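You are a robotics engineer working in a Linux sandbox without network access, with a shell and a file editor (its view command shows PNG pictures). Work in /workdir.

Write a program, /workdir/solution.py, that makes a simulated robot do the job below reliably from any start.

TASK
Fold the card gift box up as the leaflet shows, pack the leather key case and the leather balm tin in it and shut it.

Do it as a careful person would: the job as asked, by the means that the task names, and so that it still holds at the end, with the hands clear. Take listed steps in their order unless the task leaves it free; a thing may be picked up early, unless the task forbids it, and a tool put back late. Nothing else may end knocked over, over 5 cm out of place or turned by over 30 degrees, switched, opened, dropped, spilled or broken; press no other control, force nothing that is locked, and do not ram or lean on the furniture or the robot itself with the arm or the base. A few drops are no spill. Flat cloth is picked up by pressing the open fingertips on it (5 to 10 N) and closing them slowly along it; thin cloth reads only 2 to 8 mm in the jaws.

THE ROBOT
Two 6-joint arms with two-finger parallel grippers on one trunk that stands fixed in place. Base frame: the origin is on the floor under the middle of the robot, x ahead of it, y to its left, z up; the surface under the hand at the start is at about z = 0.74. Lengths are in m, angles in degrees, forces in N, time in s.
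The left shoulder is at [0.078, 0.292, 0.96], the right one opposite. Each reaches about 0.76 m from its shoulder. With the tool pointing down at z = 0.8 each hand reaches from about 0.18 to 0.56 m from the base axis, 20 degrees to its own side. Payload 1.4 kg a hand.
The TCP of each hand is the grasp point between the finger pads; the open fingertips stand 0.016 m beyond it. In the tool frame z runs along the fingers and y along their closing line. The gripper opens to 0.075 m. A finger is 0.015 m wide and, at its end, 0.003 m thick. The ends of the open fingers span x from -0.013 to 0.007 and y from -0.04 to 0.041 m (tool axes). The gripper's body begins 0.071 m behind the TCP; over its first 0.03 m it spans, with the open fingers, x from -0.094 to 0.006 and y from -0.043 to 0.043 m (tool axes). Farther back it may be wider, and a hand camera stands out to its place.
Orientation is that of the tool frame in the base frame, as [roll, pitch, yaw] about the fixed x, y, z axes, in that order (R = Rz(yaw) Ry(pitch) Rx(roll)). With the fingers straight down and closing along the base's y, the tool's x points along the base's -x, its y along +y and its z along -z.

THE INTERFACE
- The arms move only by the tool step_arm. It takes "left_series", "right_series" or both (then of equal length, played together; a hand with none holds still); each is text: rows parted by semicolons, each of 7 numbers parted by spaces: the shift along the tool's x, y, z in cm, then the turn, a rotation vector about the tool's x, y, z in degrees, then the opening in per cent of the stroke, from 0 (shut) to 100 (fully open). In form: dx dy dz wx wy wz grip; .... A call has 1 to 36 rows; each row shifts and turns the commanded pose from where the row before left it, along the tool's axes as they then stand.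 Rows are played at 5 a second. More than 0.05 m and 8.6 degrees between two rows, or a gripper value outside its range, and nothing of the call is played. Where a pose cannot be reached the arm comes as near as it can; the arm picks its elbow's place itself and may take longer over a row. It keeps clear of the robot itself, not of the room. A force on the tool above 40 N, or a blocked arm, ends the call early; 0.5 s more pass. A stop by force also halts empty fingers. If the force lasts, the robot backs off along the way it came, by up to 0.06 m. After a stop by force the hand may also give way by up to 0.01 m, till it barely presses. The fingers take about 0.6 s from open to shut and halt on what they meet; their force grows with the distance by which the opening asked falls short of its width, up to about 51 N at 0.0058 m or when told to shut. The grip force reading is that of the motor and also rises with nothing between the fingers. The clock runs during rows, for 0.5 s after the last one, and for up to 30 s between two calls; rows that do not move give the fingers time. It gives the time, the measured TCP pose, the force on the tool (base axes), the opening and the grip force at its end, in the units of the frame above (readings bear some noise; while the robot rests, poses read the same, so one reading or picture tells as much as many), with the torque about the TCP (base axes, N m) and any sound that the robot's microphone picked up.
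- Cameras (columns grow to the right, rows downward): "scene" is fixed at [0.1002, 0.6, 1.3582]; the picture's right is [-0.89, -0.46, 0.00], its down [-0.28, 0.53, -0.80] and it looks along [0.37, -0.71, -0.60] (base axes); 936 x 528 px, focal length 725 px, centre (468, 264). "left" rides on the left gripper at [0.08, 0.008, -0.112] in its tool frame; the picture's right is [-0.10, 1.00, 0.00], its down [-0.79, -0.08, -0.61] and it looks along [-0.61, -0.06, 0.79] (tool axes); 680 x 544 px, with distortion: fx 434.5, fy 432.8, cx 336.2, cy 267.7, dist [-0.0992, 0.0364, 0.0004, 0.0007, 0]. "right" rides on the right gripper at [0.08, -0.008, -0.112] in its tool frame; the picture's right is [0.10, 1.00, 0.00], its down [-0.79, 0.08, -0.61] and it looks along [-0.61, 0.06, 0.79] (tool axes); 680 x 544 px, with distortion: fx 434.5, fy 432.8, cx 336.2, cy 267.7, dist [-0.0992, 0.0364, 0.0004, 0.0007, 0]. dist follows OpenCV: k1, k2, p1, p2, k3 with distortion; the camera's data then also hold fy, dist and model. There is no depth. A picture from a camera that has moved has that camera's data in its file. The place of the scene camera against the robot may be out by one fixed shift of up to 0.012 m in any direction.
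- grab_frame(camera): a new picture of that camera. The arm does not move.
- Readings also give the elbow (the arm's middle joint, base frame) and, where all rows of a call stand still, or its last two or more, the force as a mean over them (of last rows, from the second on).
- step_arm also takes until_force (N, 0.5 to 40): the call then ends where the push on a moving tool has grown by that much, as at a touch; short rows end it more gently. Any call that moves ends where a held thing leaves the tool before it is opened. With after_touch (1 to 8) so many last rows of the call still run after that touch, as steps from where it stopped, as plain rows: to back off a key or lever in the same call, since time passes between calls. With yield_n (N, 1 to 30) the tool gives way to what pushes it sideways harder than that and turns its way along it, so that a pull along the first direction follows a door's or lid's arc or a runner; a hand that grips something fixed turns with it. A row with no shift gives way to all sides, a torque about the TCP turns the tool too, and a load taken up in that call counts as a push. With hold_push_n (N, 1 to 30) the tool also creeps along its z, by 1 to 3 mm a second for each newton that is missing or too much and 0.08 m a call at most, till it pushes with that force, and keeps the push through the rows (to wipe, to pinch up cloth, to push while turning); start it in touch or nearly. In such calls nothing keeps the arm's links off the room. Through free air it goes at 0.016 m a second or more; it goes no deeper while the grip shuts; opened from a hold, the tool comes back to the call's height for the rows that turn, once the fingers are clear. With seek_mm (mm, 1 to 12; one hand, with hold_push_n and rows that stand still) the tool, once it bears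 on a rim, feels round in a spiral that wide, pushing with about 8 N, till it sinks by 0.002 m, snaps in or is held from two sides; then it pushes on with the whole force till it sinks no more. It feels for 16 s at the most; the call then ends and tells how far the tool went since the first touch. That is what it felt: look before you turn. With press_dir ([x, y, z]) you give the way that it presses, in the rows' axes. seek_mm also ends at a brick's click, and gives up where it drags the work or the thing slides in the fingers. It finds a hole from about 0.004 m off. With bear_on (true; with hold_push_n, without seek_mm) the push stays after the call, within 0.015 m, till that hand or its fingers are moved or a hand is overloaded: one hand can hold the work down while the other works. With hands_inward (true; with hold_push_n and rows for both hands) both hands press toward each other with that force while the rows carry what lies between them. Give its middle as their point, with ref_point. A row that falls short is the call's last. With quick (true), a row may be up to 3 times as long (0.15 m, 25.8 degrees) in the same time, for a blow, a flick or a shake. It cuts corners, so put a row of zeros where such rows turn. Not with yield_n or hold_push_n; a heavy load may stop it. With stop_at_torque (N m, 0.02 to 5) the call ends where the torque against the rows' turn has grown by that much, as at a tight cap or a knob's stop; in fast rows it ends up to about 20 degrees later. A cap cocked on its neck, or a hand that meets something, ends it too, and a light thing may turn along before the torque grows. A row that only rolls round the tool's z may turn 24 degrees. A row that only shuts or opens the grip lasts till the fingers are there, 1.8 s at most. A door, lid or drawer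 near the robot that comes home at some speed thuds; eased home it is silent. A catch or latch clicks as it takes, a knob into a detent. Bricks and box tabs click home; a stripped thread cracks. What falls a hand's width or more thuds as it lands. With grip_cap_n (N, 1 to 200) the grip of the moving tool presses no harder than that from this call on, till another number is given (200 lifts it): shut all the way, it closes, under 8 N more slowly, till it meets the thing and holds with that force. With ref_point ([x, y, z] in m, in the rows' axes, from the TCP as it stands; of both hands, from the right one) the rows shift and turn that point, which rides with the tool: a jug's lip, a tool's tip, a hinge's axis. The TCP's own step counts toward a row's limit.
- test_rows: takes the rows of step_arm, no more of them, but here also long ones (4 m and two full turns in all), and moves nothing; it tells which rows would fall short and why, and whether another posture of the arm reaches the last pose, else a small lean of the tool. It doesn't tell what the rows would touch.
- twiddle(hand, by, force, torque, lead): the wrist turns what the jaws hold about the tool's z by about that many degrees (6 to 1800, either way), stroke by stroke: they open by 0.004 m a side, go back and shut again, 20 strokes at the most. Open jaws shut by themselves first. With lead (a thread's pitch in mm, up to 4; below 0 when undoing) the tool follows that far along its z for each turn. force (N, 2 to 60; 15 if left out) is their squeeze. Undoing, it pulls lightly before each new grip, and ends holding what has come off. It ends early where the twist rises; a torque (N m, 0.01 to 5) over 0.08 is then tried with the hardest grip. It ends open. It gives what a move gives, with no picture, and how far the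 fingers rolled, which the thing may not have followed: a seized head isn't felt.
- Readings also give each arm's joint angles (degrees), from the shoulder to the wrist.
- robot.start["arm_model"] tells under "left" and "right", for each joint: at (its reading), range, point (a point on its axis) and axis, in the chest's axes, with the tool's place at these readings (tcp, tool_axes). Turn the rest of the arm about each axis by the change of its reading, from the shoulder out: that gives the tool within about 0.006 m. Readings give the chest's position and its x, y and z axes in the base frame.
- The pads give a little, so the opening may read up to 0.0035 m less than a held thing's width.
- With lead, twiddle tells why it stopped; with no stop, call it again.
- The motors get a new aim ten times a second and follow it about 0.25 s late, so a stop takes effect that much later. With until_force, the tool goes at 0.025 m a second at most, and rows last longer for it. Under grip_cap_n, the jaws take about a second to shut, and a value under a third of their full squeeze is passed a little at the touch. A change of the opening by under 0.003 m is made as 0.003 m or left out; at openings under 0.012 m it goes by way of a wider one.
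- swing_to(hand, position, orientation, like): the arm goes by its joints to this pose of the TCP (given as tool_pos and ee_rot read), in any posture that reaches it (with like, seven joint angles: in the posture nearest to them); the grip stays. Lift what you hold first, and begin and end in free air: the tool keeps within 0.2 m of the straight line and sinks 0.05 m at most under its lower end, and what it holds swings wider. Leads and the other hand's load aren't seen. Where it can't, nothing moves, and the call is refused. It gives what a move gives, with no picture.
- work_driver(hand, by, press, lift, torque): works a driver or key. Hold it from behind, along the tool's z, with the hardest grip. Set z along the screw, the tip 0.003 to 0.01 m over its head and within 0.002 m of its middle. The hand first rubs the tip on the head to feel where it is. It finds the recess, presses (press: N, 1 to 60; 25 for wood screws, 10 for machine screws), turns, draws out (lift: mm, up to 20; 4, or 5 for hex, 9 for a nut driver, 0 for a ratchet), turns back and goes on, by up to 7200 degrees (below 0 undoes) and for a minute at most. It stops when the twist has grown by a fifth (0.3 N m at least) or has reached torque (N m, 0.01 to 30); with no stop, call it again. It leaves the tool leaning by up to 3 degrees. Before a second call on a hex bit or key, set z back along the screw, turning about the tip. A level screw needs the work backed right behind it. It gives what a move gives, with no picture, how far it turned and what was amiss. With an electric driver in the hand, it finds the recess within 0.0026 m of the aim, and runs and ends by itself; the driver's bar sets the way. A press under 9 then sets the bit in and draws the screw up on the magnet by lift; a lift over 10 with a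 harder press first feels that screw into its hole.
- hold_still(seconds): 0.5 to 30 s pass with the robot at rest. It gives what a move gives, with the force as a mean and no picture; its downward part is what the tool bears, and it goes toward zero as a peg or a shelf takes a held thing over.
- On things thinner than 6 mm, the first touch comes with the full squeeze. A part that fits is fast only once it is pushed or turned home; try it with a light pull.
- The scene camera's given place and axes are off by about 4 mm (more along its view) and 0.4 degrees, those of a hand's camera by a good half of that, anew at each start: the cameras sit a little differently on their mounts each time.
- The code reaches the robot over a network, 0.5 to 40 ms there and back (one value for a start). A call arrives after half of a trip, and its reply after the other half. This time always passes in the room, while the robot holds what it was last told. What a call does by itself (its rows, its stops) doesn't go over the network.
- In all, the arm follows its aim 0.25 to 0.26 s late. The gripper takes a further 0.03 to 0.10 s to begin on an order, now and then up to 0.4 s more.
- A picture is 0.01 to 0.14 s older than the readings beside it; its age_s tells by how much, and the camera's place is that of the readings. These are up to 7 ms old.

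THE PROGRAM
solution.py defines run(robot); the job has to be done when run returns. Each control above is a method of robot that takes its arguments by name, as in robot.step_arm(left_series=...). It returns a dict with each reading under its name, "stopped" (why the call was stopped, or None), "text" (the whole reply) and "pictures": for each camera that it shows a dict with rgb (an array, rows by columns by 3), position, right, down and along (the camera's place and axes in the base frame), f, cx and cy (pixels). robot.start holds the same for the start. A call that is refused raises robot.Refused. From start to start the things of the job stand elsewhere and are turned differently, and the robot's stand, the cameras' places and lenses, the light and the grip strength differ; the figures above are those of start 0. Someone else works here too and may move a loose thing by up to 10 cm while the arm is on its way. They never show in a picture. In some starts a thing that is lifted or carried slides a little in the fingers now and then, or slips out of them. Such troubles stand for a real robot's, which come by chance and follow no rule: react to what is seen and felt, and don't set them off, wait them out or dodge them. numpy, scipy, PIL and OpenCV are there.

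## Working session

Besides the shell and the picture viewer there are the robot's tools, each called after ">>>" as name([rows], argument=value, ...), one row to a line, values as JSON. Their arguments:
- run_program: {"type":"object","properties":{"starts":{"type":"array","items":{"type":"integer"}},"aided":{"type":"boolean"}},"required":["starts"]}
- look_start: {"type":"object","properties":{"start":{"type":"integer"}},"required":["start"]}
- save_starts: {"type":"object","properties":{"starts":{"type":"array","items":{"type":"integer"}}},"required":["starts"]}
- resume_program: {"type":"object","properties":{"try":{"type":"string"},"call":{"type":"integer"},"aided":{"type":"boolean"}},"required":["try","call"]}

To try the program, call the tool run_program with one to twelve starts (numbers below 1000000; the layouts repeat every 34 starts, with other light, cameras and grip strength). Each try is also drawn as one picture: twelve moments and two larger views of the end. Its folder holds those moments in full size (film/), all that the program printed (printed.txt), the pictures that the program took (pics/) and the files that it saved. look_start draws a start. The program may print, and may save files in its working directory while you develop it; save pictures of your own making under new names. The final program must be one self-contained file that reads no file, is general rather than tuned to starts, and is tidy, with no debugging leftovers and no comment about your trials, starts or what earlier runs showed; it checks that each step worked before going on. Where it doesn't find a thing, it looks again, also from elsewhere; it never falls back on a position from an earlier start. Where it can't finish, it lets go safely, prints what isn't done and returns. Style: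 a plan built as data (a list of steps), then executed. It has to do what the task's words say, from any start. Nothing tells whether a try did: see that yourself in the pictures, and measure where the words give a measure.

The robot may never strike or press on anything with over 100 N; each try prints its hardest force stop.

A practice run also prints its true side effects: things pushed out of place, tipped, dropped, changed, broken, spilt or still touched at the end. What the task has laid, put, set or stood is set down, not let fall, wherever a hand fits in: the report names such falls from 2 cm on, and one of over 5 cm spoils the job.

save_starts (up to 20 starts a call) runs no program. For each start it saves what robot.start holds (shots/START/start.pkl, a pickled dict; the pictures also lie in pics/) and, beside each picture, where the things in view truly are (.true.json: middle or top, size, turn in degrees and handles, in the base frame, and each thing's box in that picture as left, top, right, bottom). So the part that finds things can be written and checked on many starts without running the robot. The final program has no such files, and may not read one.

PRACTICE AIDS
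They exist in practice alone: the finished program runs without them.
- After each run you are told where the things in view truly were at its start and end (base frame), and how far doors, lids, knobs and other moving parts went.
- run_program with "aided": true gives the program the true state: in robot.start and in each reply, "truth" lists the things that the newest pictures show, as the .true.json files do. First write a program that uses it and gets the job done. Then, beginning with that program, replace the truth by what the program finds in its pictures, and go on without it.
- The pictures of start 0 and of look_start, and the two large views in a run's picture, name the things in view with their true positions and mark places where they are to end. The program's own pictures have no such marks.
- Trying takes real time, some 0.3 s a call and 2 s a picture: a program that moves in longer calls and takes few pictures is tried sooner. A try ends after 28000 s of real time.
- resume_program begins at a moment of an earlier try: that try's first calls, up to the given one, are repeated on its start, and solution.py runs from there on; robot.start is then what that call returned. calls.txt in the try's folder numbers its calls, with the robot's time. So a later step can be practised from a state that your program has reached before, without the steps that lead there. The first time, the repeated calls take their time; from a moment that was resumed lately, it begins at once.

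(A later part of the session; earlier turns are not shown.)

```bash
cd /workdir; sed -n 1,340p src/h_job.py
```

```text
# ---------------------------------------------------------------- the job

# Where the middle of the panel that the box rests on lies for a piece of work.
# x counts from the line along which work is done; inside is the least that it keeps from the table's edge.
Lie = namedtuple('Lie', 'x y yaw inside resting', defaults=['base'])
CLEAR = 45.0            # how far a hand draws back to be clear of a wall


def require(condition, complaint):
    if not condition:
        raise Failure(complaint)


class Job(Bench):

    # ------------------------------------------------------------ moving the box

    @property
    def line(self):
        """How far ahead work is done: in good reach and short of the leaflet."""
        leaflet = carry(self.table.leaflet, [(0, LEAFLET_WIDTH / 2, 0), (0, -LEAFLET_WIDTH / 2, 0)])[:, 0].min()
        return min(400, leaflet - 175)

    def off_leaflet(self, box):
        lack = max(15 - to_leaflet(self.table, box.corners()).min(), 0)
        return box.at(pose(-lack / cos(LEAFLET_LEAN) * self.table.leaflet[:3, 0]) @ box.place)

    def lying(self, lie):
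        x = max(self.line + lie.x, self.table.near + lie.inside)
        place = box_at(x, lie.y, lie.yaw) @ shift(y=-MIDDLES[lie.resting])
        return self.off_leaflet(self.box.at(place, lie.resting))

    def take_wall(self, arm, name, how):
        T = by_wall(self.box, name, how)
        self.rig.play(self.travel(arm, T @ shift(z=-CLEAR), 50).to(T, step=14).to(gap=0, rows=4), grip_cap_n=SQUEEZE)
        require(1 < arm.gap < 13, 'the %s hand has missed the wall' % arm.side)

    def carry_box(self, arm, path):
        """Slides and tips the box, which the hand holds, through the lies of a path."""
        way, held = Way(arm), inv(self.box.panels()['base']) @ arm.aim.pose
        level = abs(path[-1].panels()['base'][2, 2] - self.box.panels()['base'][2, 2]) < 0.01
        for box in path[1:]:
            way.add(box.panels()['base'] @ held, push=-1.5 * Z * level)
        self.box = path[-1]
        self.rig.play(way.wait(2), carrying=True)

    def let_go(self, arm):
        self.rig.play(Way(arm).to(push=0 * Z, rows=2).wait(3, 45).to(arm.aim.pose @ shift(z=-CLEAR)))

    def path_to(self, lie):
        """The lies on the way to one; before a wide turn the box is drawn into good reach."""
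        stops = [self.box, self.lying(lie)]
        if abs(wrap(lie.yaw - yaw_of(self.box.place))) > 60:
            stops.insert(1, self.lying(lie._replace(yaw=yaw_of(self.box.place), inside=55)))
        return [self.box] + [self.off_leaflet(box) for leg in zip(stops, stops[1:]) for box in lies_between(*leg)]

    def stretch(self, arm, grip, path):
        """Up to which lie of a path the hand can take the box, if it holds a wall so."""
        last = 0
        for k, box in enumerate(path):
            T = by_wall(box, *grip)
            clear = self.room(arm, T @ shift(z=-CLEAR)) > 4
            if self.room(arm, T) < 8 or not (clear or k):
                break
            last = k if clear else last
        return last

    def bring(self, lie, slack=25.0):
        """Takes the box by an upright wall and moves it, in as many goes as the reach asks, till it lies so."""
        walls = ['front'] if self.box.angles['inner'] > 60 else [name for name in SIDES if self.box.angles[name] > 70]
        options = [(arm, (name, how)) for how in ways_across((0, 12, -12, 24, 36), (0, 35, -35))
                   for name in walls for arm in (self.left, self.right)]
        for _ in range(6):
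            goal = self.lying(lie)
            short = (goal.middle - self.box.middle)[0] * (self.box.middle[0] < self.table.near + lie.inside)
            if lies_near(self.box, goal, slack) and short < 8:
                return
            path, last = self.path_to(lie), 0
            for option in options:
                if last < len(path) - 1 and self.stretch(*option, path) > last:
                    (arm, grip), last = option, self.stretch(*option, path)
            require(last, 'no hand reaches a wall')
            self.park(self.other(arm))
            self.take_wall(arm, *grip)
            self.carry_box(arm, path[:last + 1])
            self.let_go(arm)
            if last < len(path) - 1:
                self.inspect(arm)
        raise Failure('the box does not get to its place')

    def stances(self, arm, spot):
        home = homeward(arm, carry(self.box.place, (*spot, 0)))
        return [(spot, home + by, dip) for dip in (0, 12, 24, 36) for by in (0, 30, -30, 60, -60, 90, -90)]

    def pin(self, arm, stances, beside, force):
        """Pins the card to the table with shut fingertips, clear of the poses that the other hand will take."""
        stance = self.choose(arm, stances, lambda stance: [standing(self.box, *stance) @ shift(z=-back)
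                                                           for back in (0, 75)], beside)
        T = standing(self.box, *stance)
        self.rig.play(self.travel(arm, T @ shift(z=-75), 0).to(pose(8 * Z) @ T, step=20))
        self.rig.settle(arm, within=2)
        self.rig.play(Way(arm).to(T, rows=2).to(push=-force * Z, rows=3))

    def unpin(self, arm):
        self.rig.play(Way(arm).to(push=0 * Z, rows=3).to(arm.aim.pose @ shift(z=-75)))

    def drag(self, arm, run):
        """Slides the flat blank along under the open fingertips."""
        stances = [stance for spot in ((0, 0), (0, 90), (0, -90), (0, 180)) for stance in self.stances(arm, spot)]
        stance = self.choose(arm, sorted(stances, key=lambda stance: stance[2]), lambda stance: [
            pose(by) @ standing(self.box, *stance) for by in (0 * run, run)])
        T = standing(self.box, *stance)
        self.park(self.other(arm))
        self.rig.play(self.travel(arm, pose(12 * Z) @ T, STROKE).to(T, rows=2).to(push=-12 * Z, rows=3)
                      .to(push=3.5 * unit(run) - 12 * Z, rows=2).by(run, step=12).wait(1))
        lack = np.clip((arm.aim.pose - arm.pose)[:3, 3] @ unit(run), 0, 35)
        self.rig.play(Way(arm).by(lack * unit(run), step=12).wait(1))
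        arm.stay()
        self.rig.play(Way(arm).add(push=-8 * Z).to(push=0 * Z, rows=3).by(30 * Z))
        self.box = self.box.at(pose(run) @ self.box.place)

    # ------------------------------------------------------------ the sides, the wings and the flap

    def prise(self, arm, name, how):
        """Pins the parent with one finger and rolls the panel's edge up with the other, so that it stays a little raised."""
        frame, length = self.box.crease(name), length_of(name)
        span = length * cos(self.box.angles[name])

        def rolled(roll, gap, back, lift=0.0):
            T = at_crease(frame, how, roll, -back + (gap / 2 + 1) * cos(roll), (gap / 2 + 1) * sin(roll) + lift)
            pinned = carry(frame, (how[2], -back + 12 * (roll < 0), 0)) - T[:3, 3]
            push = -np.interp(roll, (8, 28), (23, 15)) * frame[:3, 2] - 2 * frame[:3, 1]
            return T, np.r_[push, np.cross(pinned, push)]

        back = min(STROKE - 10 - span, 16)
        wide = back + span + 10
        above = 6 + length * sin(max(self.box.angles[name] - 3, 0))
        self.rig.play(self.travel(arm, rolled(-2.3, wide, back, above + 19)[0], wide)
                      .to(rolled(-2.3, wide, back, above)[0], step=8))
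        self.rig.settle(arm)
        T, push = rolled(-2.3, wide, back)
        self.rig.play(Way(arm).to(T, step=4).to(push=push, rows=3).wait(2))
        T, push = rolled(-2.3, back + span, back)
        self.rig.play(Way(arm).to(T, 0, push, rows=3).wait(3), grip_cap_n=12)
        require(arm.gap > span - 6, 'the fingers have not met the edge of the %s' % name)
        back = np.clip(arm.gap - span, 1, 22)
        for start, end in ((-2.3, 10), (10, 20), (20, 30), (30, 40)):
            way = Way(arm)
            for roll in steps(start, end, 5.5):
                T, push = rolled(roll, back * cos(roll) + np.sqrt(length**2 - (back * sin(roll))**2), back)
                way.add(T, 0, push)
            self.rig.play(way.wait(1))
        self.rig.rest(2)
        way = Way(arm).wait(1, min(arm.gap + 15, STROKE))
        for roll in steps(40, 0, 7):
            T, push = rolled(roll, length + 14, 1)
            way.add(T, length + 14, push * 14 / norm(push[:3]))
        self.rig.play(way.wait(1), grip_cap_n=SQUEEZE)

    def stand_up(self, arm, name, how, angle=24.0):
        """With one finger in the crease, shuts the fingers on a panel that is a little raised, which stands it upright."""
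        frame, length = self.box.crease(name), length_of(name)
        way = Way(arm)
        for bent in steps(angle - 5, 90, 6):
            climbed = max(length * (1 - sin(angle) / sin(min(bent, 50))), 0)
            gap = (length - climbed) * cos(bent)
            way.add(at_crease(frame, how, 0, climbed * cos(bent) + gap / 2, climbed * sin(bent)), max(gap - 5, 0),
                    -10 * frame[:3, 2])
        self.rig.play(way.to(gap=0, rows=2).to(push=-3 * frame[:3, 2], rows=2))

    def straddle(self, arm, name, how):
        """Shuts the fingers on a panel that is already well raised."""
        frame, span = self.box.crease(name), length_of(name) * cos(self.box.angles[name])
        T = by_faces(frame, how, 90, 20)
        beside = pose(span / 2 * frame[:3, 1]) @ T
        self.rig.play(self.travel(arm, pose(45 * Z) @ beside, min(abs(span) + 35, STROKE)).to(beside, step=12)
                      .to(T, 0, -3 * Z, rows=5).wait(2))

    def overbend(self, arm, name, how, peak):
        """Holds an upright panel so far over that it springs back to where it is wanted."""
        frame, length, rest = self.box.crease(name), length_of(name), max(KEPT * peak, 87)
        grip = np.clip(carry(inv(frame), arm.pose[:3, 3])[2], 6, length - 8)
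        way = Way(arm).to(by_faces(frame, how, 90, grip), rows=2).wait(2)
        for bent in steps(90, peak + 3, 6):
            way.add(*bending(frame, how, bent, grip, length), -6 * frame[:3, 2])
        self.rig.play(way.wait(2))
        self.rig.rest(5)
        way = Way(arm)
        for bent in steps(peak + 3, rest, 6):
            way.add(*bending(frame, how, bent, grip, length), -2 * frame[:3, 2])
        self.rig.play(way.wait(1).to(gap=45, push=0 * Z, rows=3).to(by_faces(frame, how, rest, length + 15)))
        self.box = self.box.bent({name: KEPT * peak})

    def ways_to_fold(self, box, name):
        """The ways to set the fingers across a crease in which the inner one has the table well under it."""
        return [how for how in ways_across((10, 0, 20, -10, 30), (0,) if name.startswith('wing') else (0, 25, -25))
                if carry(box.crease(name), (how[2], -16, 0))[0] > self.table.near + 22]

    def fold_up(self, arm, name, peak):
        """Folds a side, a wing or the flap up where the box lies."""
        def grip():
            return self.choose(arm, self.ways_to_fold(self.box, name), lambda how: folding(self.box, name, how, peak))

        heading = yaw_of(self.box.crease(name)) + grip()[0]
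        self.inspect(arm, [name], heading, 6)
        if self.attempt and self.box.angles[name] > KEPT * peak - 8:
            return
        how = grip()
        if self.box.angles[name] < 33:
            self.prise(arm, name, how)
            self.stand_up(arm, name, how)
        else:
            self.straddle(arm, name, how)
        require(1 < arm.gap < 7, 'the %s has not come up' % name)
        self.overbend(arm, name, how, peak)
        self.inspect(arm, [name], heading)
        require(self.box.angles[name] > KEPT * peak - 13, 'the %s has sprung back' % name)

    def handiest_side(self, box, peak):
        """The hand and the side that are best for each other as the blank lies, and the room that they have."""
        rooms = {(arm, name): self.roomiest(arm, self.ways_to_fold(box, name)[:18],
                                            lambda how: folding(box, name, how, peak), enough=20)[1]
                 for arm in (self.right, self.left) for name in SIDES}
        best = max(rooms, key=lambda pair: min(rooms[pair], 20))
        return *best, rooms[best]

    def fold_first_side(self, peak):
        """Drags the blank to where a hand has room to fold one of its sides, and folds that."""
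        raised = [name for name in SIDES if self.box.angles[name] > 20]
        arm, name, room = self.handiest_side(self.box, peak)
        for _ in range(0 if raised else 5):
            if room > 12:
                break
            x, y = self.box.place[:2, 3]
            line = max(self.line, self.table.near + 92)
            runs = sorted((np.array([line + dx - x, to - y, 0]) for dx in (30, 0, -30) for to in range(-200, 61, 65)), key=norm)
            boxes = (self.off_leaflet(self.box.at(pose(run) @ self.box.place)) for run in runs)
            goal = next((box for box in boxes if self.handiest_side(box, peak)[2] >= 20), None)
            require(goal, 'there is no room to fold a side')
            arm = self.handiest_side(goal, peak)[0]
            self.drag(arm, (goal.place - self.box.place)[:3, 3])
            self.hover(arm, carry(self.box.place, (0, 30, 0)), height=180)
            if not self.look(arm, [self.box], (30, 5), {}):
                self.relocate((), arm)
            arm, name, room = self.handiest_side(self.box, peak)
        self.fold_side(arm, (raised or [name])[0], peak)

    def fold_side(self, arm, name, peak):
        self.fold_up(arm, name, peak)
        self.box = self.box.bent({'front ear' + name[-1]: -10, 'back ear' + name[-1]: -10})

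    def fold_second_side(self, lie, peak):
        self.bring(lie)
        self.fold_side(self.right, min(SIDES, key=self.box.angles.get), peak)

    def fold_on_lid(self, side, name, lie, peak):
        self.bring(lie, 35)
        self.fold_up(self.rig.arms[side], name, peak)

    # ------------------------------------------------------------ the ears

    def turn_ear(self, arm, name, how, peak):
        angle, rest = self.box.angles[name], KEPT * peak
        self.rig.play(self.travel(arm, by_top_edge(self.box, name, how, angle, CLEAR), 36))
        self.rig.settle(arm)
        self.rig.play(Way(arm).to(by_top_edge(self.box, name, how, angle), step=12).to(gap=0, rows=4))
        require(1 < arm.gap < 7, 'the %s is not between the fingers' % name)
        way = Way(arm)
        for bent in steps(angle, peak, 8):
            way.add(by_top_edge(self.box, name, how, bent))
        self.rig.play(way.wait(2))
        self.rig.rest(5)
        way = Way(arm)
        for bent in steps(peak, rest, 8):
            way.add(by_top_edge(self.box, name, how, bent))
        self.rig.play(way.to(gap=30, rows=3).to(by_top_edge(self.box, name, how, rest, CLEAR), step=15))
        self.box = self.box.bent({name: rest})

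    def turn_ears(self, side, ears, lie, spots, peak):
        """One hand pins the blank at one of the spots while the other turns two ears in."""
        def poses(name, how):
            return [by_top_edge(self.box, name, how, *at) for at in ((-10, CLEAR), (50, 0), (92, CLEAR), (peak, 0))]

        arm = self.rig.arms[side]
        self.bring(lie)
        self.inspect(arm, SIDES + ears * (self.attempt > 0), doubt=5)
        grips = {name: self.choose(arm, ways_across((0, 10, -10, 20, -20, 30)), lambda how: poses(name, how))
                 for name in ears if self.box.angles[name] < 78}
        holder = self.other(arm)
        self.pin(holder, [stance for spot in spots for stance in self.stances(holder, spot)],
                 [arm.aim.pose] + [T for name, how in grips.items() for T in poses(name, how)], 16)
        for name, how in grips.items():
            self.turn_ear(arm, name, how, peak)
        self.unpin(holder)
        self.inspect(arm, ears)
        require(min(self.box.angles[name] for name in ears) > 75, 'an ear has sprung back')

    # ------------------------------------------------------------ the front wall

    def raise_front(self, lie):
        """One hand lifts the box so that the other gets under the front wall, then holds it down while that is raised."""
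        arm, holder = self.left, self.right
        if self.box.angles['front'] > 28:
            return
        self.bring(lie, 70)
        self.inspect(holder)
        goal = self.lying(lie)
        how = self.choose(arm, ways_across((0, 10, 20, -10), (50, 25, 0)),
                          lambda how: [rolling(goal, how, front, 0)[0] for front in (0, 40, 75)])
        held = self.choose(holder, ways_across((0, 12, -12, 24), (0, 25)), lambda held: [
            pose(lift * Z) @ by_wall(box, 'side-', held) for box in (self.box, goal) for lift in (0, 50)],
            [rolling(goal, how, 75, 10)[0]])
        self.take_wall(holder, 'side-', held)
        self.carry_box(holder, self.path_to(lie))
        under, outward = rolling(self.box, how, 0, 0)[0], -self.box.place[:3, 1]
        self.rig.play(Way(holder).by(50 * Z, push=0 * Z, step=15), self.travel(arm, pose(25 * outward + 8 * Z) @ under, 0),
                      carrying=True)
        self.rig.settle(arm)
        self.rig.play(Way(arm).to(pose(20 * outward) @ under, push=-1 * Z, rows=2).to(under, step=8).wait(1))
        self.rig.play(Way(holder).by(-50 * Z, step=12).to(push=-14 * Z, rows=3).wait(1))
        way = Way(arm)
        for front in steps(8, 75, 4.5):
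            way.add(*rolling(self.box, how, front, 10))
        self.rig.play(way.wait(1))
        self.rig.rest(3)
        way = Way(arm)
        for front in steps(75, 40, 8):
            way.add(rolling(self.box, how, front, 0, (75 - front) / 2)[0], push=0 * Z)
        self.rig.play(way.to(way.last.pose @ shift(z=-70)))
        self.let_go(holder)
        self.box = self.box.bent({'front': 39})
        self.inspect(arm, ['front'])
        require(self.box.angles['front'] > 25, 'the front wall has not come up')

    def roll_over(self, arm, how):
        """Pushes the front wall upright, rolls its upper part inward, pinches both flat and draws the inner wall down."""
        front, over = self.box.angles['front'], min(self.box.angles['top'] + self.box.angles['inner'], 80)
        frame, (T, gap, _) = self.box.crease('front'), rolling(self.box, how, front, over, 18)
        way = self.travel(arm, T @ shift(z=-70), gap).to(T, step=20).to(rolling(self.box, how, front, over)[0], step=8)
        for angle in steps(front, 90, 7):
```

```bash
cd /workdir; sed -n 340,667p src/h_job.py; cat src/z_dev.py
```

```text
        for angle in steps(front, 90, 7):
            way.add(*rolling(self.box, how, angle, max(over, 5)))
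        self.rig.play(way.wait(1))
        for start, end in ((max(over, 5), 90), (90, 120), (120, 150)):
            way = Way(arm)
            for angle in steps(start, end, 5):
                way.add(*rolling(self.box, how, 90, angle))
            self.rig.play(way.wait(1))
        require(arm.lack < 22, 'the fingers do not get down beside the wall')
        way = Way(arm).to(at_crease(frame, how, 0, -16, 3), 36, -1 * Z, rows=3).wait(3)
        for gap in (30, 24, 18, 12):
            way.to(at_crease(frame, how, 0, 2 - gap / 2, 3), gap, rows=2).wait(2)
        self.rig.play(way)
        self.rig.play(Way(arm).to(at_crease(frame, how, 0, -2.5, 3), 0, rows=2).wait(5), grip_cap_n=28)
        require(6 < arm.gap < 13, 'the inner wall is not between the fingers')
        self.rig.rest(3)
        way = Way(arm).to(at_crease(frame, how, 0, -2.5, 0), push=-14 * Z, rows=3)
        self.rig.play(way.to(push=-30 * Z, rows=12).wait(4).to(push=0 * Z, rows=6).wait(2))
        self.rig.play(Way(arm).wait(4, 30).by(75 * Z), grip_cap_n=SQUEEZE)
        self.box = self.box.bent({'front': 90, 'top': 80, 'inner': 100})

    def lock_front(self):
        """Rolls the front wall over the ears and presses its tabs into their slots."""
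        arm, holder, creases = self.left, self.right, ('front', 'top', 'inner')
        if self.attempt:
            self.inspect(arm, creases)
        self.rig.heard = ''
        how = self.choose(arm, ways_across((10, 0, 20, -10)), lambda how: [
            rolling(self.box, how, *angles)[0] for angles in ((40, 0), (90, 0), (90, 60), (90, 120), (90, 150))])
        self.rig.play(self.travel(arm, pose(-90 * self.box.place[:3, 1]) @ rolling(self.box, how, 90, 0)[0]))
        self.pin(holder, [((0, 44), yaw_of(self.box.place) + 90 + by, dip) for dip in (42, 35, 48) for by in (0, 8, -8)],
                 [rolling(self.box, how, 90, 150)[0]], 26)
        if sum(self.box.angles[name] for name in creases) < 250:
            self.roll_over(arm, how)
        for along, force in ((0, 28), (45, 30), (-45, 30)):
            if self.rig.heard.count('click') < 2:
                T = at_crease(self.box.crease('front'), (how[0], 0, along), 0, -4.5, 54)
                self.rig.play(Way(arm).to(pose(12 * Z) @ T, 0).wait(3))
                self.rig.settle(arm)
                self.rig.play(Way(arm).to(T, rows=3).to(push=-force * Z, rows=10).wait(3).to(push=0 * Z, rows=4).by(40 * Z))
        self.unpin(holder)
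        require(self.rig.heard.count('click') >= 2, 'the tabs have not clicked home')
        self.box = self.box.bent(dict.fromkeys(creases + SIDES + ('front ear+', 'front ear-'), 90.0))

    # ------------------------------------------------------------ the back wall

    def raise_back(self, lie, then):
        """One hand rocks the box forward, the other backs the wall while the box comes down again."""
        def rocked(share, back=None):
            tilt = turn(X, 50 * (1 - share), np.array([0, -68, -CARD / 2]))
            return level.at(level.place @ tilt).bent({'back': 92 * share if back is None else back})

        holder, arm = self.left, self.right
        if self.box.angles['back'] > 33:
            return
        self.inspect(holder)
        level = self.lying(lie)
        how = self.choose(arm, ways_across((0, 10, -10, 20, -20)), lambda how: [
            behind_wall(box, how) @ shift(z=-back) for box, back in (
                (rocked(0), 190), (rocked(0), 0), (rocked(1), 0), (rocked(1, 53), 0), (rocked(1, 53), 160))])
        self.box = self.box.bent({'back': BACK_RESTS})
        tipped = self.lying(then)
        held = self.choose(holder, ways_across((0, 12, -12, 24), (0, 30, -30)), lambda held: [
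            by_wall(box, 'front', held) @ shift(z=-back)
            for box, back in ((self.box, CLEAR), (level, 0), (rocked(0), 0), (tipped, 0), (tipped, CLEAR))])
        self.box = self.box.bent({'back': level.angles['back']})
        self.take_wall(holder, 'front', held)
        self.carry_box(holder, self.path_to(lie))
        way, behind = Way(holder), behind_wall(rocked(0), how, 12)
        for share in steps(1, 0, 0.1):
            way.add(by_wall(rocked(share, 0), 'front', held), push=-2 * Z)
        self.rig.play(way, self.travel(arm, behind @ shift(z=-190), 0), carrying=True)
        self.rig.play(Way(arm).to(behind))
        self.rig.settle(holder, arm, within=2)
        holding, pushing = Way(holder), Way(arm)
        for share in steps(0, 1, 0.045):
            box = rocked(share)
            push = 6 * share * box.panels()['back'][:3, 2]
            holding.add(by_wall(box, 'front', held), push=-push - (2 + 6 * share) * Z)
            pushing.add(behind_wall(box, how), push=push)
        self.rig.play(holding.wait(1), pushing.wait(1))
        self.rig.rest(5)
        way = Way(arm)
        for back in steps(90, 53, 7):
            way.add(behind_wall(rocked(1, back), how, (90 - back) / 4), push=0 * Z)
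        self.rig.play(way.to(way.last.pose @ shift(z=-160)), Way(holder).to(push=-2 * Z, rows=4))
        self.box = level.bent({'back': BACK_RESTS})
        self.park(arm)
        self.carry_box(holder, self.path_to(then))
        self.let_go(holder)
        self.inspect(arm, ['back'], doubt=8)
        require(self.box.angles['back'] > 30, 'the back wall has not stayed up')

    def stand(self, lie):
        self.inspect(self.left, ['back'], doubt=5)
        self.bring(lie)
        self.inspect(self.left, ['back'], doubt=5)
        require(self.box.resting == 'base', 'the box does not stand on its base')

    # ------------------------------------------------------------ the key case and the tin

    def clearance(self, name, T, gap=STROKE):
        """How far the fingertips of a hand that takes one thing stay from the other."""
        tips = np.vstack([filled(carry(T, finger)) for finger in hand_parts('left', gap)[:2]])
        return min([to_thing(other, place, tips[tips[:, 2] < TABLE + 26]).min(initial=99)
                    for other, place in self.things.items() if other != name], default=99)

    def grips_on(self, name, dips, rolls=(0,), askews=(0,)):
        """The ways to take a thing in which the fingers stay clear of the other one."""
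        askews = (0, 30, -30, 60, -60, 90) if name == 'balm tin' else askews
        grips = [(askew + flip, dip, roll) for dip in dips for roll in rolls for askew in askews for flip in (0, 180)]
        return [how for how in grips if self.clearance(name, around(self.things[name], how)) > 6]

    def take(self, name, how):
        arm, place = self.left, self.things[name]
        self.rig.play(self.travel(arm, around(place, how, 35), STROKE))
        self.rig.settle(arm, within=1.5)
        self.rig.play(Way(arm).to(around(place, how), step=10).wait(1))
        require(arm.lack < 9, 'a finger has landed on the %s' % name)
        self.rig.play(Way(arm).to(gap=0, rows=6), grip_cap_n=25)
        require(abs(arm.gap - THINGS[name].width) < 9, 'the %s is not between the fingers' % name)

    def put_aside(self, name, x):
        """Slides a thing to the left, out of the way of the box; over the other one it is lifted."""
        arm, start = self.left, self.find(name)
        if start[1, 3] > 340 and abs(start[0, 3] - self.table.near) > 45:
            return
        others = [(other, place) for other, place in self.things.items() if other != name]

        def free(place, margin):
            outline = carry(place, block(*np.outer(THINGS[name][:2], np.linspace(-0.5, 0.5, 5)), [0]))
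            return all(to_thing(*other, outline).min() > margin for other in others)

        x, y = max(340, self.table.near + 55) + x, np.clip(self.table.left - 55, 345, 375)
        goals = [on_table(x + by, y, 0 if name == 'key case' else yaw_of(start)) for by in (0, 30, 60, 100, 150)]
        goal = next((goal for goal in goals if free(goal, 18)), goals[-1])
        grips = self.grips_on(name, (0, 15, -15, 30, 40), (0, 10, -10), (0, 15, -15, 28, -28))

        def ends(option):
            (askew, dip, roll), end = option
            square = 180 * round(askew / 180) if name == 'key case' else askew
            return around(start, (askew, dip, roll)), around(goal @ turn(Z, end), (square, dip, roll))

        option = self.choose(arm, [(how, end) for how in grips for end in (0, 180, 25, -25, 155, -155)], ends)
        self.take(name, option[0])
        first, last = ends(option)
        clear = all(free(blend(start, goal @ turn(Z, 180 * round(wrap(yaw_of(start) - yaw_of(goal)) / 180)), share), 12)
                    for share in steps(0.15, 1, 0.1))
        lift = (3 if clear else 28) * Z
        self.things[name] = goal @ turn(Z, option[1])
        self.rig.play(Way(arm).by(lift, step=10).swing(pose(lift) @ last, step=20).to(last, step=10).wait(2), carrying=True)
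        self.rig.play(Way(arm).to(gap=STROKE, rows=3).by(50 * Z), grip_cap_n=SQUEEZE)
        require(self.find(name)[1, 3] > 320, 'the %s has not come along' % name)

    def is_packed(self, name):
        x, y, _ = carry(inv(self.box.place), self.things[name][:3, 3])
        return abs(x) < 65 and abs(y) < 45

    def pack(self, name, spot):
        """Lifts a thing over the wall and sets it down on a spot of the base, the key case with its length from front to back."""
        arm = self.left
        start = self.find(name)
        if self.is_packed(name):
            return
        goal = self.box.place @ shift(*spot, CARD / 2)
        grips = self.grips_on(name, (0, 10, 20, 30), askews=(0, 15, -15, 28, -28))

        def poses(option):
            how, end = option
            return [around(start, how), around(start, how, 64), around(goal, (end, *how[1:]), 62), around(goal, (end, *how[1:]))]

        option = self.choose(arm, [(how, end) for how in grips for end in (90, 270)], poses)
        self.take(name, option[0])
        _, lifted, above, down = poses(option)
        self.rig.play(Way(arm).to(lifted, step=20).swing(above, step=30), carrying=True)
        self.things[name] = goal @ turn(Z, 90)
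        self.rig.settle(arm, within=1.5)
        self.rig.play(Way(arm).to(pose(5 * Z) @ down, step=15).to(down, push=-2 * Z, rows=3).wait(1), carrying=True)
        require(arm.lack < 12, 'the %s does not go in' % name)
        self.rig.play(Way(arm).to(gap=arm.gap + 10, push=0 * Z, rows=4).by(85 * Z, step=20), grip_cap_n=SQUEEZE)
        self.find(name, CARD)
        require(self.is_packed(name), 'the %s is not in the box' % name)

    # ------------------------------------------------------------ shutting

    def on_arc(self, arm):
        """How far from the lid's hinge the fingertips are, and how far the lid under them has swung."""
        _, y, z = carry(inv(self.box.place), arm.pose[:3, 3]) - LID_HINGE
        return np.hypot(y, z), bearing(y, z) + 1.5

    def follow_lid(self, arm, radius):
        """Takes the box to have slid with the fingertips that rest on its lid. Returns how far the lid has swung."""
        _, y, z = carry(inv(self.box.place), arm.pose[:3, 3]) - LID_HINGE
        self.box = self.box.at(self.box.place @ shift(y=y + np.sqrt(max(radius**2 - z**2, 0))))
        return self.on_arc(arm)[1]

    def lowering(self, arm, degrees):
        """The hand's aim when the lid under it has swung on by so much."""
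        tip = carry(self.box.place @ turn(X, degrees, LID_HINGE) @ inv(self.box.place), arm.aim.pose[:3, 3])
        return pose(tip, arm.aim.pose[:3, :3])

    def shut(self):
        """One hand swings the lid over and presses it home; the other pins the box, then tucks the flap in."""
        tucker, arm = self.left, self.right
        self.inspect(tucker, ['back', 'lid'], doubt=5)
        swung, outward = min(self.box.angles['back'] + self.box.angles['lid'], 145), -self.box.place[:3, 1]
        tuck = self.choose(tucker, ways_across((0, 10, -10, 20)), lambda how: [
            at_front(self.box, how, *at) for at in ((-62, 54, 45), (-104, 60, 0), (-50, 59, 33), (-130, 110, 30))])
        how = self.choose(arm, ways_across((0, 10, -10, 20), (15, 0)), lambda how: [
            on_lid(self.box, how, swung, 20) @ shift(z=-100)] + [on_lid(self.box, how, at) for at in (swung, 90, 150, 180)])
        self.rig.play(self.travel(tucker, at_front(self.box, tuck, -62, 64, 45) @ shift(z=-60), 0)
                      .to(at_front(self.box, tuck, -62, 64, 45)),
                      self.travel(arm, on_lid(self.box, how, swung, 20) @ shift(z=-100), 0))
        self.rig.settle(tucker)
        self.rig.play(Way(tucker).to(at_front(self.box, tuck, -62, 54, 45), rows=2).to(push=-16 * Z, rows=3),
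                      Way(arm).to(on_lid(self.box, how, swung, 20)))
        way = Way(arm)
        for at in steps(swung, 151, 7):
            push = np.interp(at, (40, 90, 150), (0, 1.5, 3)) * (sin(at) * outward + cos(at) * Z)
            way.add(on_lid(self.box, how, at), push=push)
        self.rig.play(way.wait(2))
        for _ in range(3):
            if self.on_arc(arm)[1] < 150:
                self.rig.play(Way(arm).to(self.lowering(arm, min(153 - self.on_arc(arm)[1], 8)), rows=2).wait(1))
        radius, swung = self.on_arc(arm)
        require(140 < swung < 162, 'the lid does not swing over')
        arm.stay()
        self.rig.play(Way(arm).add(push=0.6 * outward - 4 * Z),
                      Way(tucker).wait(2).to(push=0 * Z, rows=3).to(at_front(self.box, tuck, -68, 59, 48))
                      .to(at_front(self.box, tuck, -106, 60, 30)).to(at_front(self.box, tuck, -104, 60, 0)))
        self.follow_lid(arm, radius)
        way = Way(tucker)
        for y, lean, force in ((-82, 0, 0.5), (-72, 7, 1.5), (-62, 18, 2.5), (-50, 33, 3.5)):
            way.to(at_front(self.box, tuck, y, 59, lean), push=-force * outward, rows=2)
        self.rig.play(way.wait(1), Way(arm).wait(2).to(push=2 * outward - 6.5 * Z, rows=6))
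        for force in (8, 10, 12, 14):
            swung = self.follow_lid(arm, radius)
            lack = np.clip(-50 - carry(inv(self.box.place), tucker.pose[:3, 3])[1], -10, 12)
            if swung > 163:
                break
            if lack > 3:
                self.rig.play(Way(tucker).by(-lack * outward, rows=2).wait(1))
            arm.stay()
            self.rig.play(Way(arm).add(push=2 * outward - (force - 2) * Z)
                          .to(self.lowering(arm, 167 - swung), push=2 * outward - force * Z, rows=4).wait(1))
        swung = self.follow_lid(arm, radius)
        require(swung > 161, 'the flap does not go in')
        arm.stay()
        self.rig.play(Way(tucker).to(at_front(self.box, tuck, -75, 64, 33), push=0 * Z, rows=3)
                      .to(at_front(self.box, tuck, -130, 110, 30)),
                      Way(arm).add(push=-7 * Z).wait(3).to(self.lowering(arm, 182 - swung), push=-11 * Z, rows=5).wait(2))
        self.rig.rest(5)
        self.follow_lid(arm, radius)
        self.rig.play(Way(arm).to(push=0 * Z, rows=5).by(30 * Z, step=8))
        self.box = self.box.bent({'back': 89, 'lid': 92, 'flap': 88})
        self.inspect(tucker, ['back', 'lid'], yaw_of(self.box.place))
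        require(self.box.angles['back'] + self.box.angles['lid'] > 172, 'the lid has sprung open')

    # ------------------------------------------------------------ carrying out a plan

    def withdraw(self):
        """Lets go of whatever the hands hold or press, and takes them out of the way."""
        for arm in (self.left, self.right):
            try:
                arm.stay()
                arm.trim = np.zeros(6)
                way = Way(arm).wait(2).wait(3, min(arm.gap + 25, STROKE) if arm.gap > 1 else 0)
                if self.box and arm.pose[2, 3] < TABLE + self.box.top:
                    backs = np.linspace(60 + 130 * norm(arm.pose[:2, 2]), 0, 6)
                    way.to(next((T for T in (arm.pose @ shift(z=-back) for back in backs) if self.room(arm, T) > 0), arm.pose))
                self.rig.play(way, grip_cap_n=SQUEEZE)
                self.park(arm)
            except (Failure, self.rig.robot.Refused) as trouble:
                print('While letting go: %s' % trouble)

    def carry_out(self, step):
        """Tries a step till it has worked, each time from what then shows. Tells whether it did."""
        for self.attempt in range(ATTEMPTS):
            try:
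                if self.attempt and step.act is not Job.survey:
                    self.relocate(step.creases, self.left)
                step.act(self, **step.details)
                return True
            except (Failure, self.rig.robot.Refused) as trouble:
                print('Trying to %s: %s' % (step.what, trouble))
                self.withdraw()
        return False


# ---------------------------------------------------------------- the plan

# creases names those that the step may leave at any angle if it goes wrong.
Step = namedtuple('Step', 'what act details creases', defaults=[{}, ()])
ATTEMPTS = 4
FRONT_EARS, BACK_EARS = ('front ear+', 'front ear-'), ('back ear+', 'back ear-')
ON_LID = Lie(-10, -60, 143, 92, 'back')

PLAN = [
    Step('find the blank, the leaflet and the things', Job.survey),
    Step('put the balm tin aside', Job.put_aside, dict(name='balm tin', x=0)),
    Step('put the key case aside', Job.put_aside, dict(name='key case', x=105)),
    Step('fold one side up', Job.fold_first_side, dict(peak=149), SIDES),
    Step('fold the other side up', Job.fold_second_side, dict(lie=Lie(0, -30, 137, 90), peak=149), SIDES),
    Step('turn the front ears in', Job.turn_ears, dict(
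        side='left', ears=FRONT_EARS, lie=Lie(0, 75, 177, 50), spots=((0, 180), (0, 225), (0, 140)), peak=153), FRONT_EARS),
    Step('turn the back ears in', Job.turn_ears, dict(
        side='right', ears=BACK_EARS, lie=Lie(0, -75, 183, 50), spots=((0, -150), (0, -165)), peak=156), BACK_EARS),
    Step('raise the front wall', Job.raise_front, dict(lie=Lie(5, -30, 180, 60)), ('front',)),
    Step('roll the front wall in and lock it', Job.lock_front, {}, ('front', 'top', 'inner')),
    Step('raise the back wall', Job.raise_back, dict(lie=Lie(0, 10, 180, 60), then=ON_LID), ('back',)),
    Step('fold the near wing', Job.fold_on_lid, dict(side='right', name='wing+', lie=ON_LID, peak=160), ('wing+',)),
    Step('fold the far wing', Job.fold_on_lid, dict(side='right', name='wing-', lie=ON_LID, peak=160), ('wing-',)),
    Step('fold the flap', Job.fold_on_lid, dict(side='left', name='flap', lie=ON_LID, peak=104), ('flap',)),
    Step('stand the box on its base', Job.stand, dict(lie=Lie(0, 20, 180, 80)), ('back',)),
    Step('pack the key case', Job.pack, dict(name='key case', spot=(-36, 3))),
    Step('pack the balm tin', Job.pack, dict(name='balm tin', spot=(30, 3))),
    Step('shut the box', Job.shut, {}, ('back', 'lid')),
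]


def run(robot):
    job = Job(robot)
    for number, step in enumerate(PLAN):
        if not job.carry_out(step):
            print('Not done: %s.' % '; '.join(later.what for later in PLAN[number:]))
            return
    job.withdraw()
    print('The box is folded, packed and shut.')


# ================================================================ development only
import pickle, sys, os, time, traceback
np.set_printoptions(precision=1, suppress=True, linewidth=200)
LOG=open('log.txt','w')
def log(*a): print(*a,file=LOG,flush=True)
_print=print
def print(*a,**k):
    _print(*a,**k)
    if not k: _print('PRINT',*a,file=LOG,flush=True)
TRUE={'front':'front wall','top':'wall top','inner':'inner wall','back':'back wall','lid':'lid','flap':'lid flap'}
for _k,_w in(('+','right'),('-','left')): TRUE.update({'side'+_k:_w+' side','front ear'+_k:_w+' front ear','back ear'+_k:_w+' back ear','wing'+_k:_w+' lid wing'})
SHORT={n:(''.join(w[0] for w in n.split())+n[-1] if ' ' in n else n[0]+n[-1] if n[-1] in '+-' else n[:2]) for n in TRUE}
class Spy:
    def __init__(s,robot):
        s.robot=robot;s.calls=0;s.truth={};s.fresh={};s.start=robot.start;s.Refused=robot.Refused;s.t=0;s.take(robot.start);s.gauge=np.eye(4);s.shown={}
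    def take(s,r):
        if 'truth' in r:
            s.fresh={t['name'].replace('card gift box ',''):t for t in r['truth']};s.truth.update(s.fresh)
        s.t=r.get('t',s.t)
    def __getattr__(s,n):
        def f(**k):
            r=getattr(s.robot,n)(**k);s.calls+=1;s.take(r)
            if n=='step_arm' and r['stopped']: log('   STOP',s.calls,r['stopped'][:150])
            if n!='grab_frame':
                for line in r['text'].split('\n'):
                    if any(w in line.lower() for w in('click','thud','sound','short','crack','heard','reach')): log('   TEXT',s.calls,line[:200])
            return r
        return f
def true_box(spy):
    T=spy.truth;b=T['card gift box'];A={n:T[t]['now'] for n,t in TRUE.items() if t in T}
    if b['tilt']>25 and A.get('back',0)>20 and 'lid' in T and T['lid']['pivot'][2]<.748:
        N=[n for n in('back','lid','flap','wing+','wing-') if TRUE[n] in spy.fresh] or['back','lid']
        P=np.array([T[TRUE[n]]['pivot'][:2] for n in N])*1000;Q=np.array([{'lid':(0,117.6),'wing+':(82,179.3),'wing-':(-82,179.3)}.get(n,PANELS[n].hinge) for n in N],float)
        ax=T[TRUE[N[0]]]['axis'];y0=bearing(*ax[:2])+{'wing+':90,'wing-':-90}.get(N[0],0);p,q=P-P.mean(0),Q-Q.mean(0)
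        yaw=bearing((p*q).sum()+3000*cos(y0),(q[:,0]*p[:,1]-q[:,1]*p[:,0]).sum()+3000*sin(y0))
        return Box(spy.gauge@box_at(*(P.mean(0)-turn(Z,yaw)[:2,:2]@Q.mean(0)),yaw),A,'back')
    P=[np.array(b['centre'][:2])*1000];Q=[(0,0)]
    for n in('side+','side-','front','back'):
        t=spy.fresh.get(TRUE[n])
        if t and 'card gift box' in spy.fresh: P.append(np.array(t['pivot'][:2])*1000);Q.append(PANELS[n].hinge)
    P,Q=np.array(P),np.array(Q,float);p,q=P-P.mean(0),Q-Q.mean(0)
    yaw=bearing((p*q).sum()+3000*cos(b['yaw']),(q[:,0]*p[:,1]-q[:,1]*p[:,0]).sum()+3000*sin(b['yaw']))
    c=P.mean(0)-turn(Z,yaw)[:2,:2]@Q.mean(0)
    return Box(spy.gauge@box_at(*c,yaw),A)
def true_thing(spy,n):
    t=spy.truth.get('leather '+n);return t and spy.gauge@pose(np.array(t['centre'])*1000)@turn(Z,t['yaw'])
def aided(spy): return 'card gift box' in spy.truth
def where(box): return '%.0f %.0f %.0f%s'%(*box.place[:2,3],yaw_of(box.place)%360,'B'*(box.resting=='back'))
def angs(box,names): return ' '.join('%s=%.0f'%(SHORT[n],box.angles[n]) for n in names)
def v3(v): return '[%s]'%' '.join('%.0f'%x for x in np.round(v)+0)
def caller():
    f=sys._getframe(2);return '%s:%d'%(f.f_code.co_name,f.f_lineno-f.f_code.co_firstlineno)
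def note(tag,*arms):
    spy=JOB.rig.robot
    if not aided(spy) and JOB.box is None: return
    t=true_box(spy) if aided(spy) else JOB.box;B=inv(t.place);b=spy.truth.get('card gift box',{})
    ch=[n for n,a in t.angles.items() if abs(a-spy.shown.get(n,0))>1.5];spy.shown.update({n:t.angles[n] for n in ch})
    log(' ',spy.calls,tag,*['%s%s a%s F%s g%.1f/%.0f'%(a.side[0].upper(),v3(carry(B,a.pose[:3,3])),v3(B[:3,:3]@(a.aim.pose-a.pose)[:3,3]),v3(B[:3,:3]@a.force),a.gap,a.squeeze) for a in arms],'|',where(t),angs(t,ch),'tilt%s'%b['tilt'] if b.get('tilt') else '')
_play=Rig.play
def _logged(self,*ways,**o):
    c=caller()
    try: return _play(self,*ways,**o)
    finally:
        if c.split(':')[0] not in('park','hover','settle','overview','survey'): note(c,*[w.arm for w in ways])
Rig.play=_logged
_find_thing=find_thing
def find_thing(view,name,table,height=0.0):
    s,P=_find_thing(view,name,table,height);spy=JOB.rig.robot;T=true_thing(spy,name)
    if caller().startswith('find'): log(' ',spy.calls,'find',name,'%.2f'%s,v3(P[:2,3]),'%.0f'%yaw_of(P),*([] if T is None else['err',v3((P-T)[:2,3]),'%.0f'%(wrap(2*(yaw_of(P)-yaw_of(T)))/2*(name[0]=='k')),'z%.0f'%T[2,3]]))
    return s,P
_track=track_box
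def track_box(view,sil,box,spread,creases):
    fit=_track(view,sil,box,spread,creases);spy=JOB.rig.robot;b=fit;extra=[]
    if aided(spy):
        t=true_box(spy);m=(0,190*(t.resting=='back'),0);extra=['| err',v3(carry(inv(t.place)@b.place,m)[:2]-m[:2]),'%.1f'%wrap(yaw_of(b.place)-yaw_of(t.place)),angs(t,creases),'m%.3f'%sil.misfit(t),'B'*(t.resting=='back')]
    log(' ',spy.calls,'look',view.stance.arm.side[0].upper(),'m%.3f s%.0f'%(sil.misfit(b),sil.score(b)),where(b),angs(b,creases),*extra)
    return fit
class Dev(Job):
    def view(self,arm):
        v=Job.view(self,arm);spy=self.rig.robot
        os.makedirs('views',exist_ok=True);t=true_box(spy) if aided(spy) else None
        pickle.dump(dict(view={k:x for k,x in v.__dict__.items() if k not in('light','stance','pale','redness')},true=t and(t.place,t.angles,t.resting),prior=(self.box.place,dict(self.box.angles),self.box.resting) if self.box else None,table=self.table and tuple(self.table),things=dict(self.things)),open('views/%03d.pkl'%spy.calls,'wb'))
        return v
    def calibrate(self,sights,overview):
        miss=Job.calibrate(self,sights,overview);spy=self.rig.robot;extra=[]
        if aided(spy):
            spy.gauge=np.eye(4);spy.gauge=self.box.place@inv(true_box(spy).place);extra=['gauge',v3((self.box.place-inv(spy.gauge)@self.box.place)[:2,3]),'%.1f'%yaw_of(spy.gauge)]
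        log(' ',spy.calls,'calibrated',len(sights),'miss %.2f'%miss,where(self.box),'table',v3([*self.table[:2],*self.table.leaflet[:2,3],yaw_of(self.table.leaflet)]),'line %.0f'%self.line,*extra,'lens',self.left.lens,self.right.lens)
        return miss
    def choose(self,arm,options,poses_for,beside=(),enough=12.0):
        o,r=self.roomiest(arm,options,poses_for,beside,enough);c=caller()
        if not c.startswith('hover') or r<12: log('   chose',c,arm.side[0].upper(),re.sub(r'np.\w+\(|(\.\d+\)?)','',str(o)),'room %.0f'%r)
        if r<0: raise Failure('the %s hand cannot reach there'%arm.side)
        return o
    def carry_out(self,step):
        save(step.what);return Job.carry_out(self,step)
def plain(o):
    if isinstance(o,Box): return('BOX',o.place,o.angles,o.resting)
    if isinstance(o,Table): return('TABLE',*o)
    return o
def save(tag):
    spy=JOB.rig.robot
    d=dict(arms={s:dict(a.__dict__,aim=tuple(a.aim)) for s,a in JOB.rig.arms.items()},job={k:plain(v) for k,v in JOB.__dict__.items() if k not in('rig','left','right')},calls=spy.calls,truth=spy.truth,gauge=spy.gauge,what=tag)
    pickle.dump(d,open('state_%d.pkl'%spy.calls,'wb'));log('STEP',tag,'call',spy.calls,'t=%.0f'%spy.t,time.strftime('%H:%M:%S'))
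def begin(robot,run_dir=None,call=None):
    global JOB
    spy=Spy(robot);JOB=Dev(spy);JOB.first=0
    if run_dir:
        d=pickle.load(open('/workdir/runs/%s/state_%d.pkl'%(run_dir,call),'rb'))
        for s,a in d['arms'].items(): JOB.rig.arms[s].__dict__.update(a,aim=Aim(*a['aim']))
        for k,v in d['job'].items():
            if k in('left','right'): continue
            if isinstance(v,tuple) and len(v) and isinstance(v[0],str): v=Box(*v[1:]) if v[0]=='BOX' else Table(*v[1:]) if v[0]=='TABLE' else v
            setattr(JOB,k,v)
        spy.calls=d['calls'];spy.truth=d['truth']|spy.truth;spy.gauge=d.get('gauge',np.eye(4))
        JOB.first=next((i for i,s in enumerate(PLAN) if s.what==d.get('what')),0)
    return JOB
def go(j,last=99):
    for step in PLAN[j.first:last]:
        if not j.carry_out(step): log('GAVE UP',step.what);return
    save('end' if last>=len(PLAN) else PLAN[last].what)
    if last>=len(PLAN): j.withdraw();log('DONE',*([angs(true_box(j.rig.robot),TRUE)] if aided(j.rig.robot) else[]))
def run(robot):
    try: experiment(robot)
    except Exception: log(traceback.format_exc())
```

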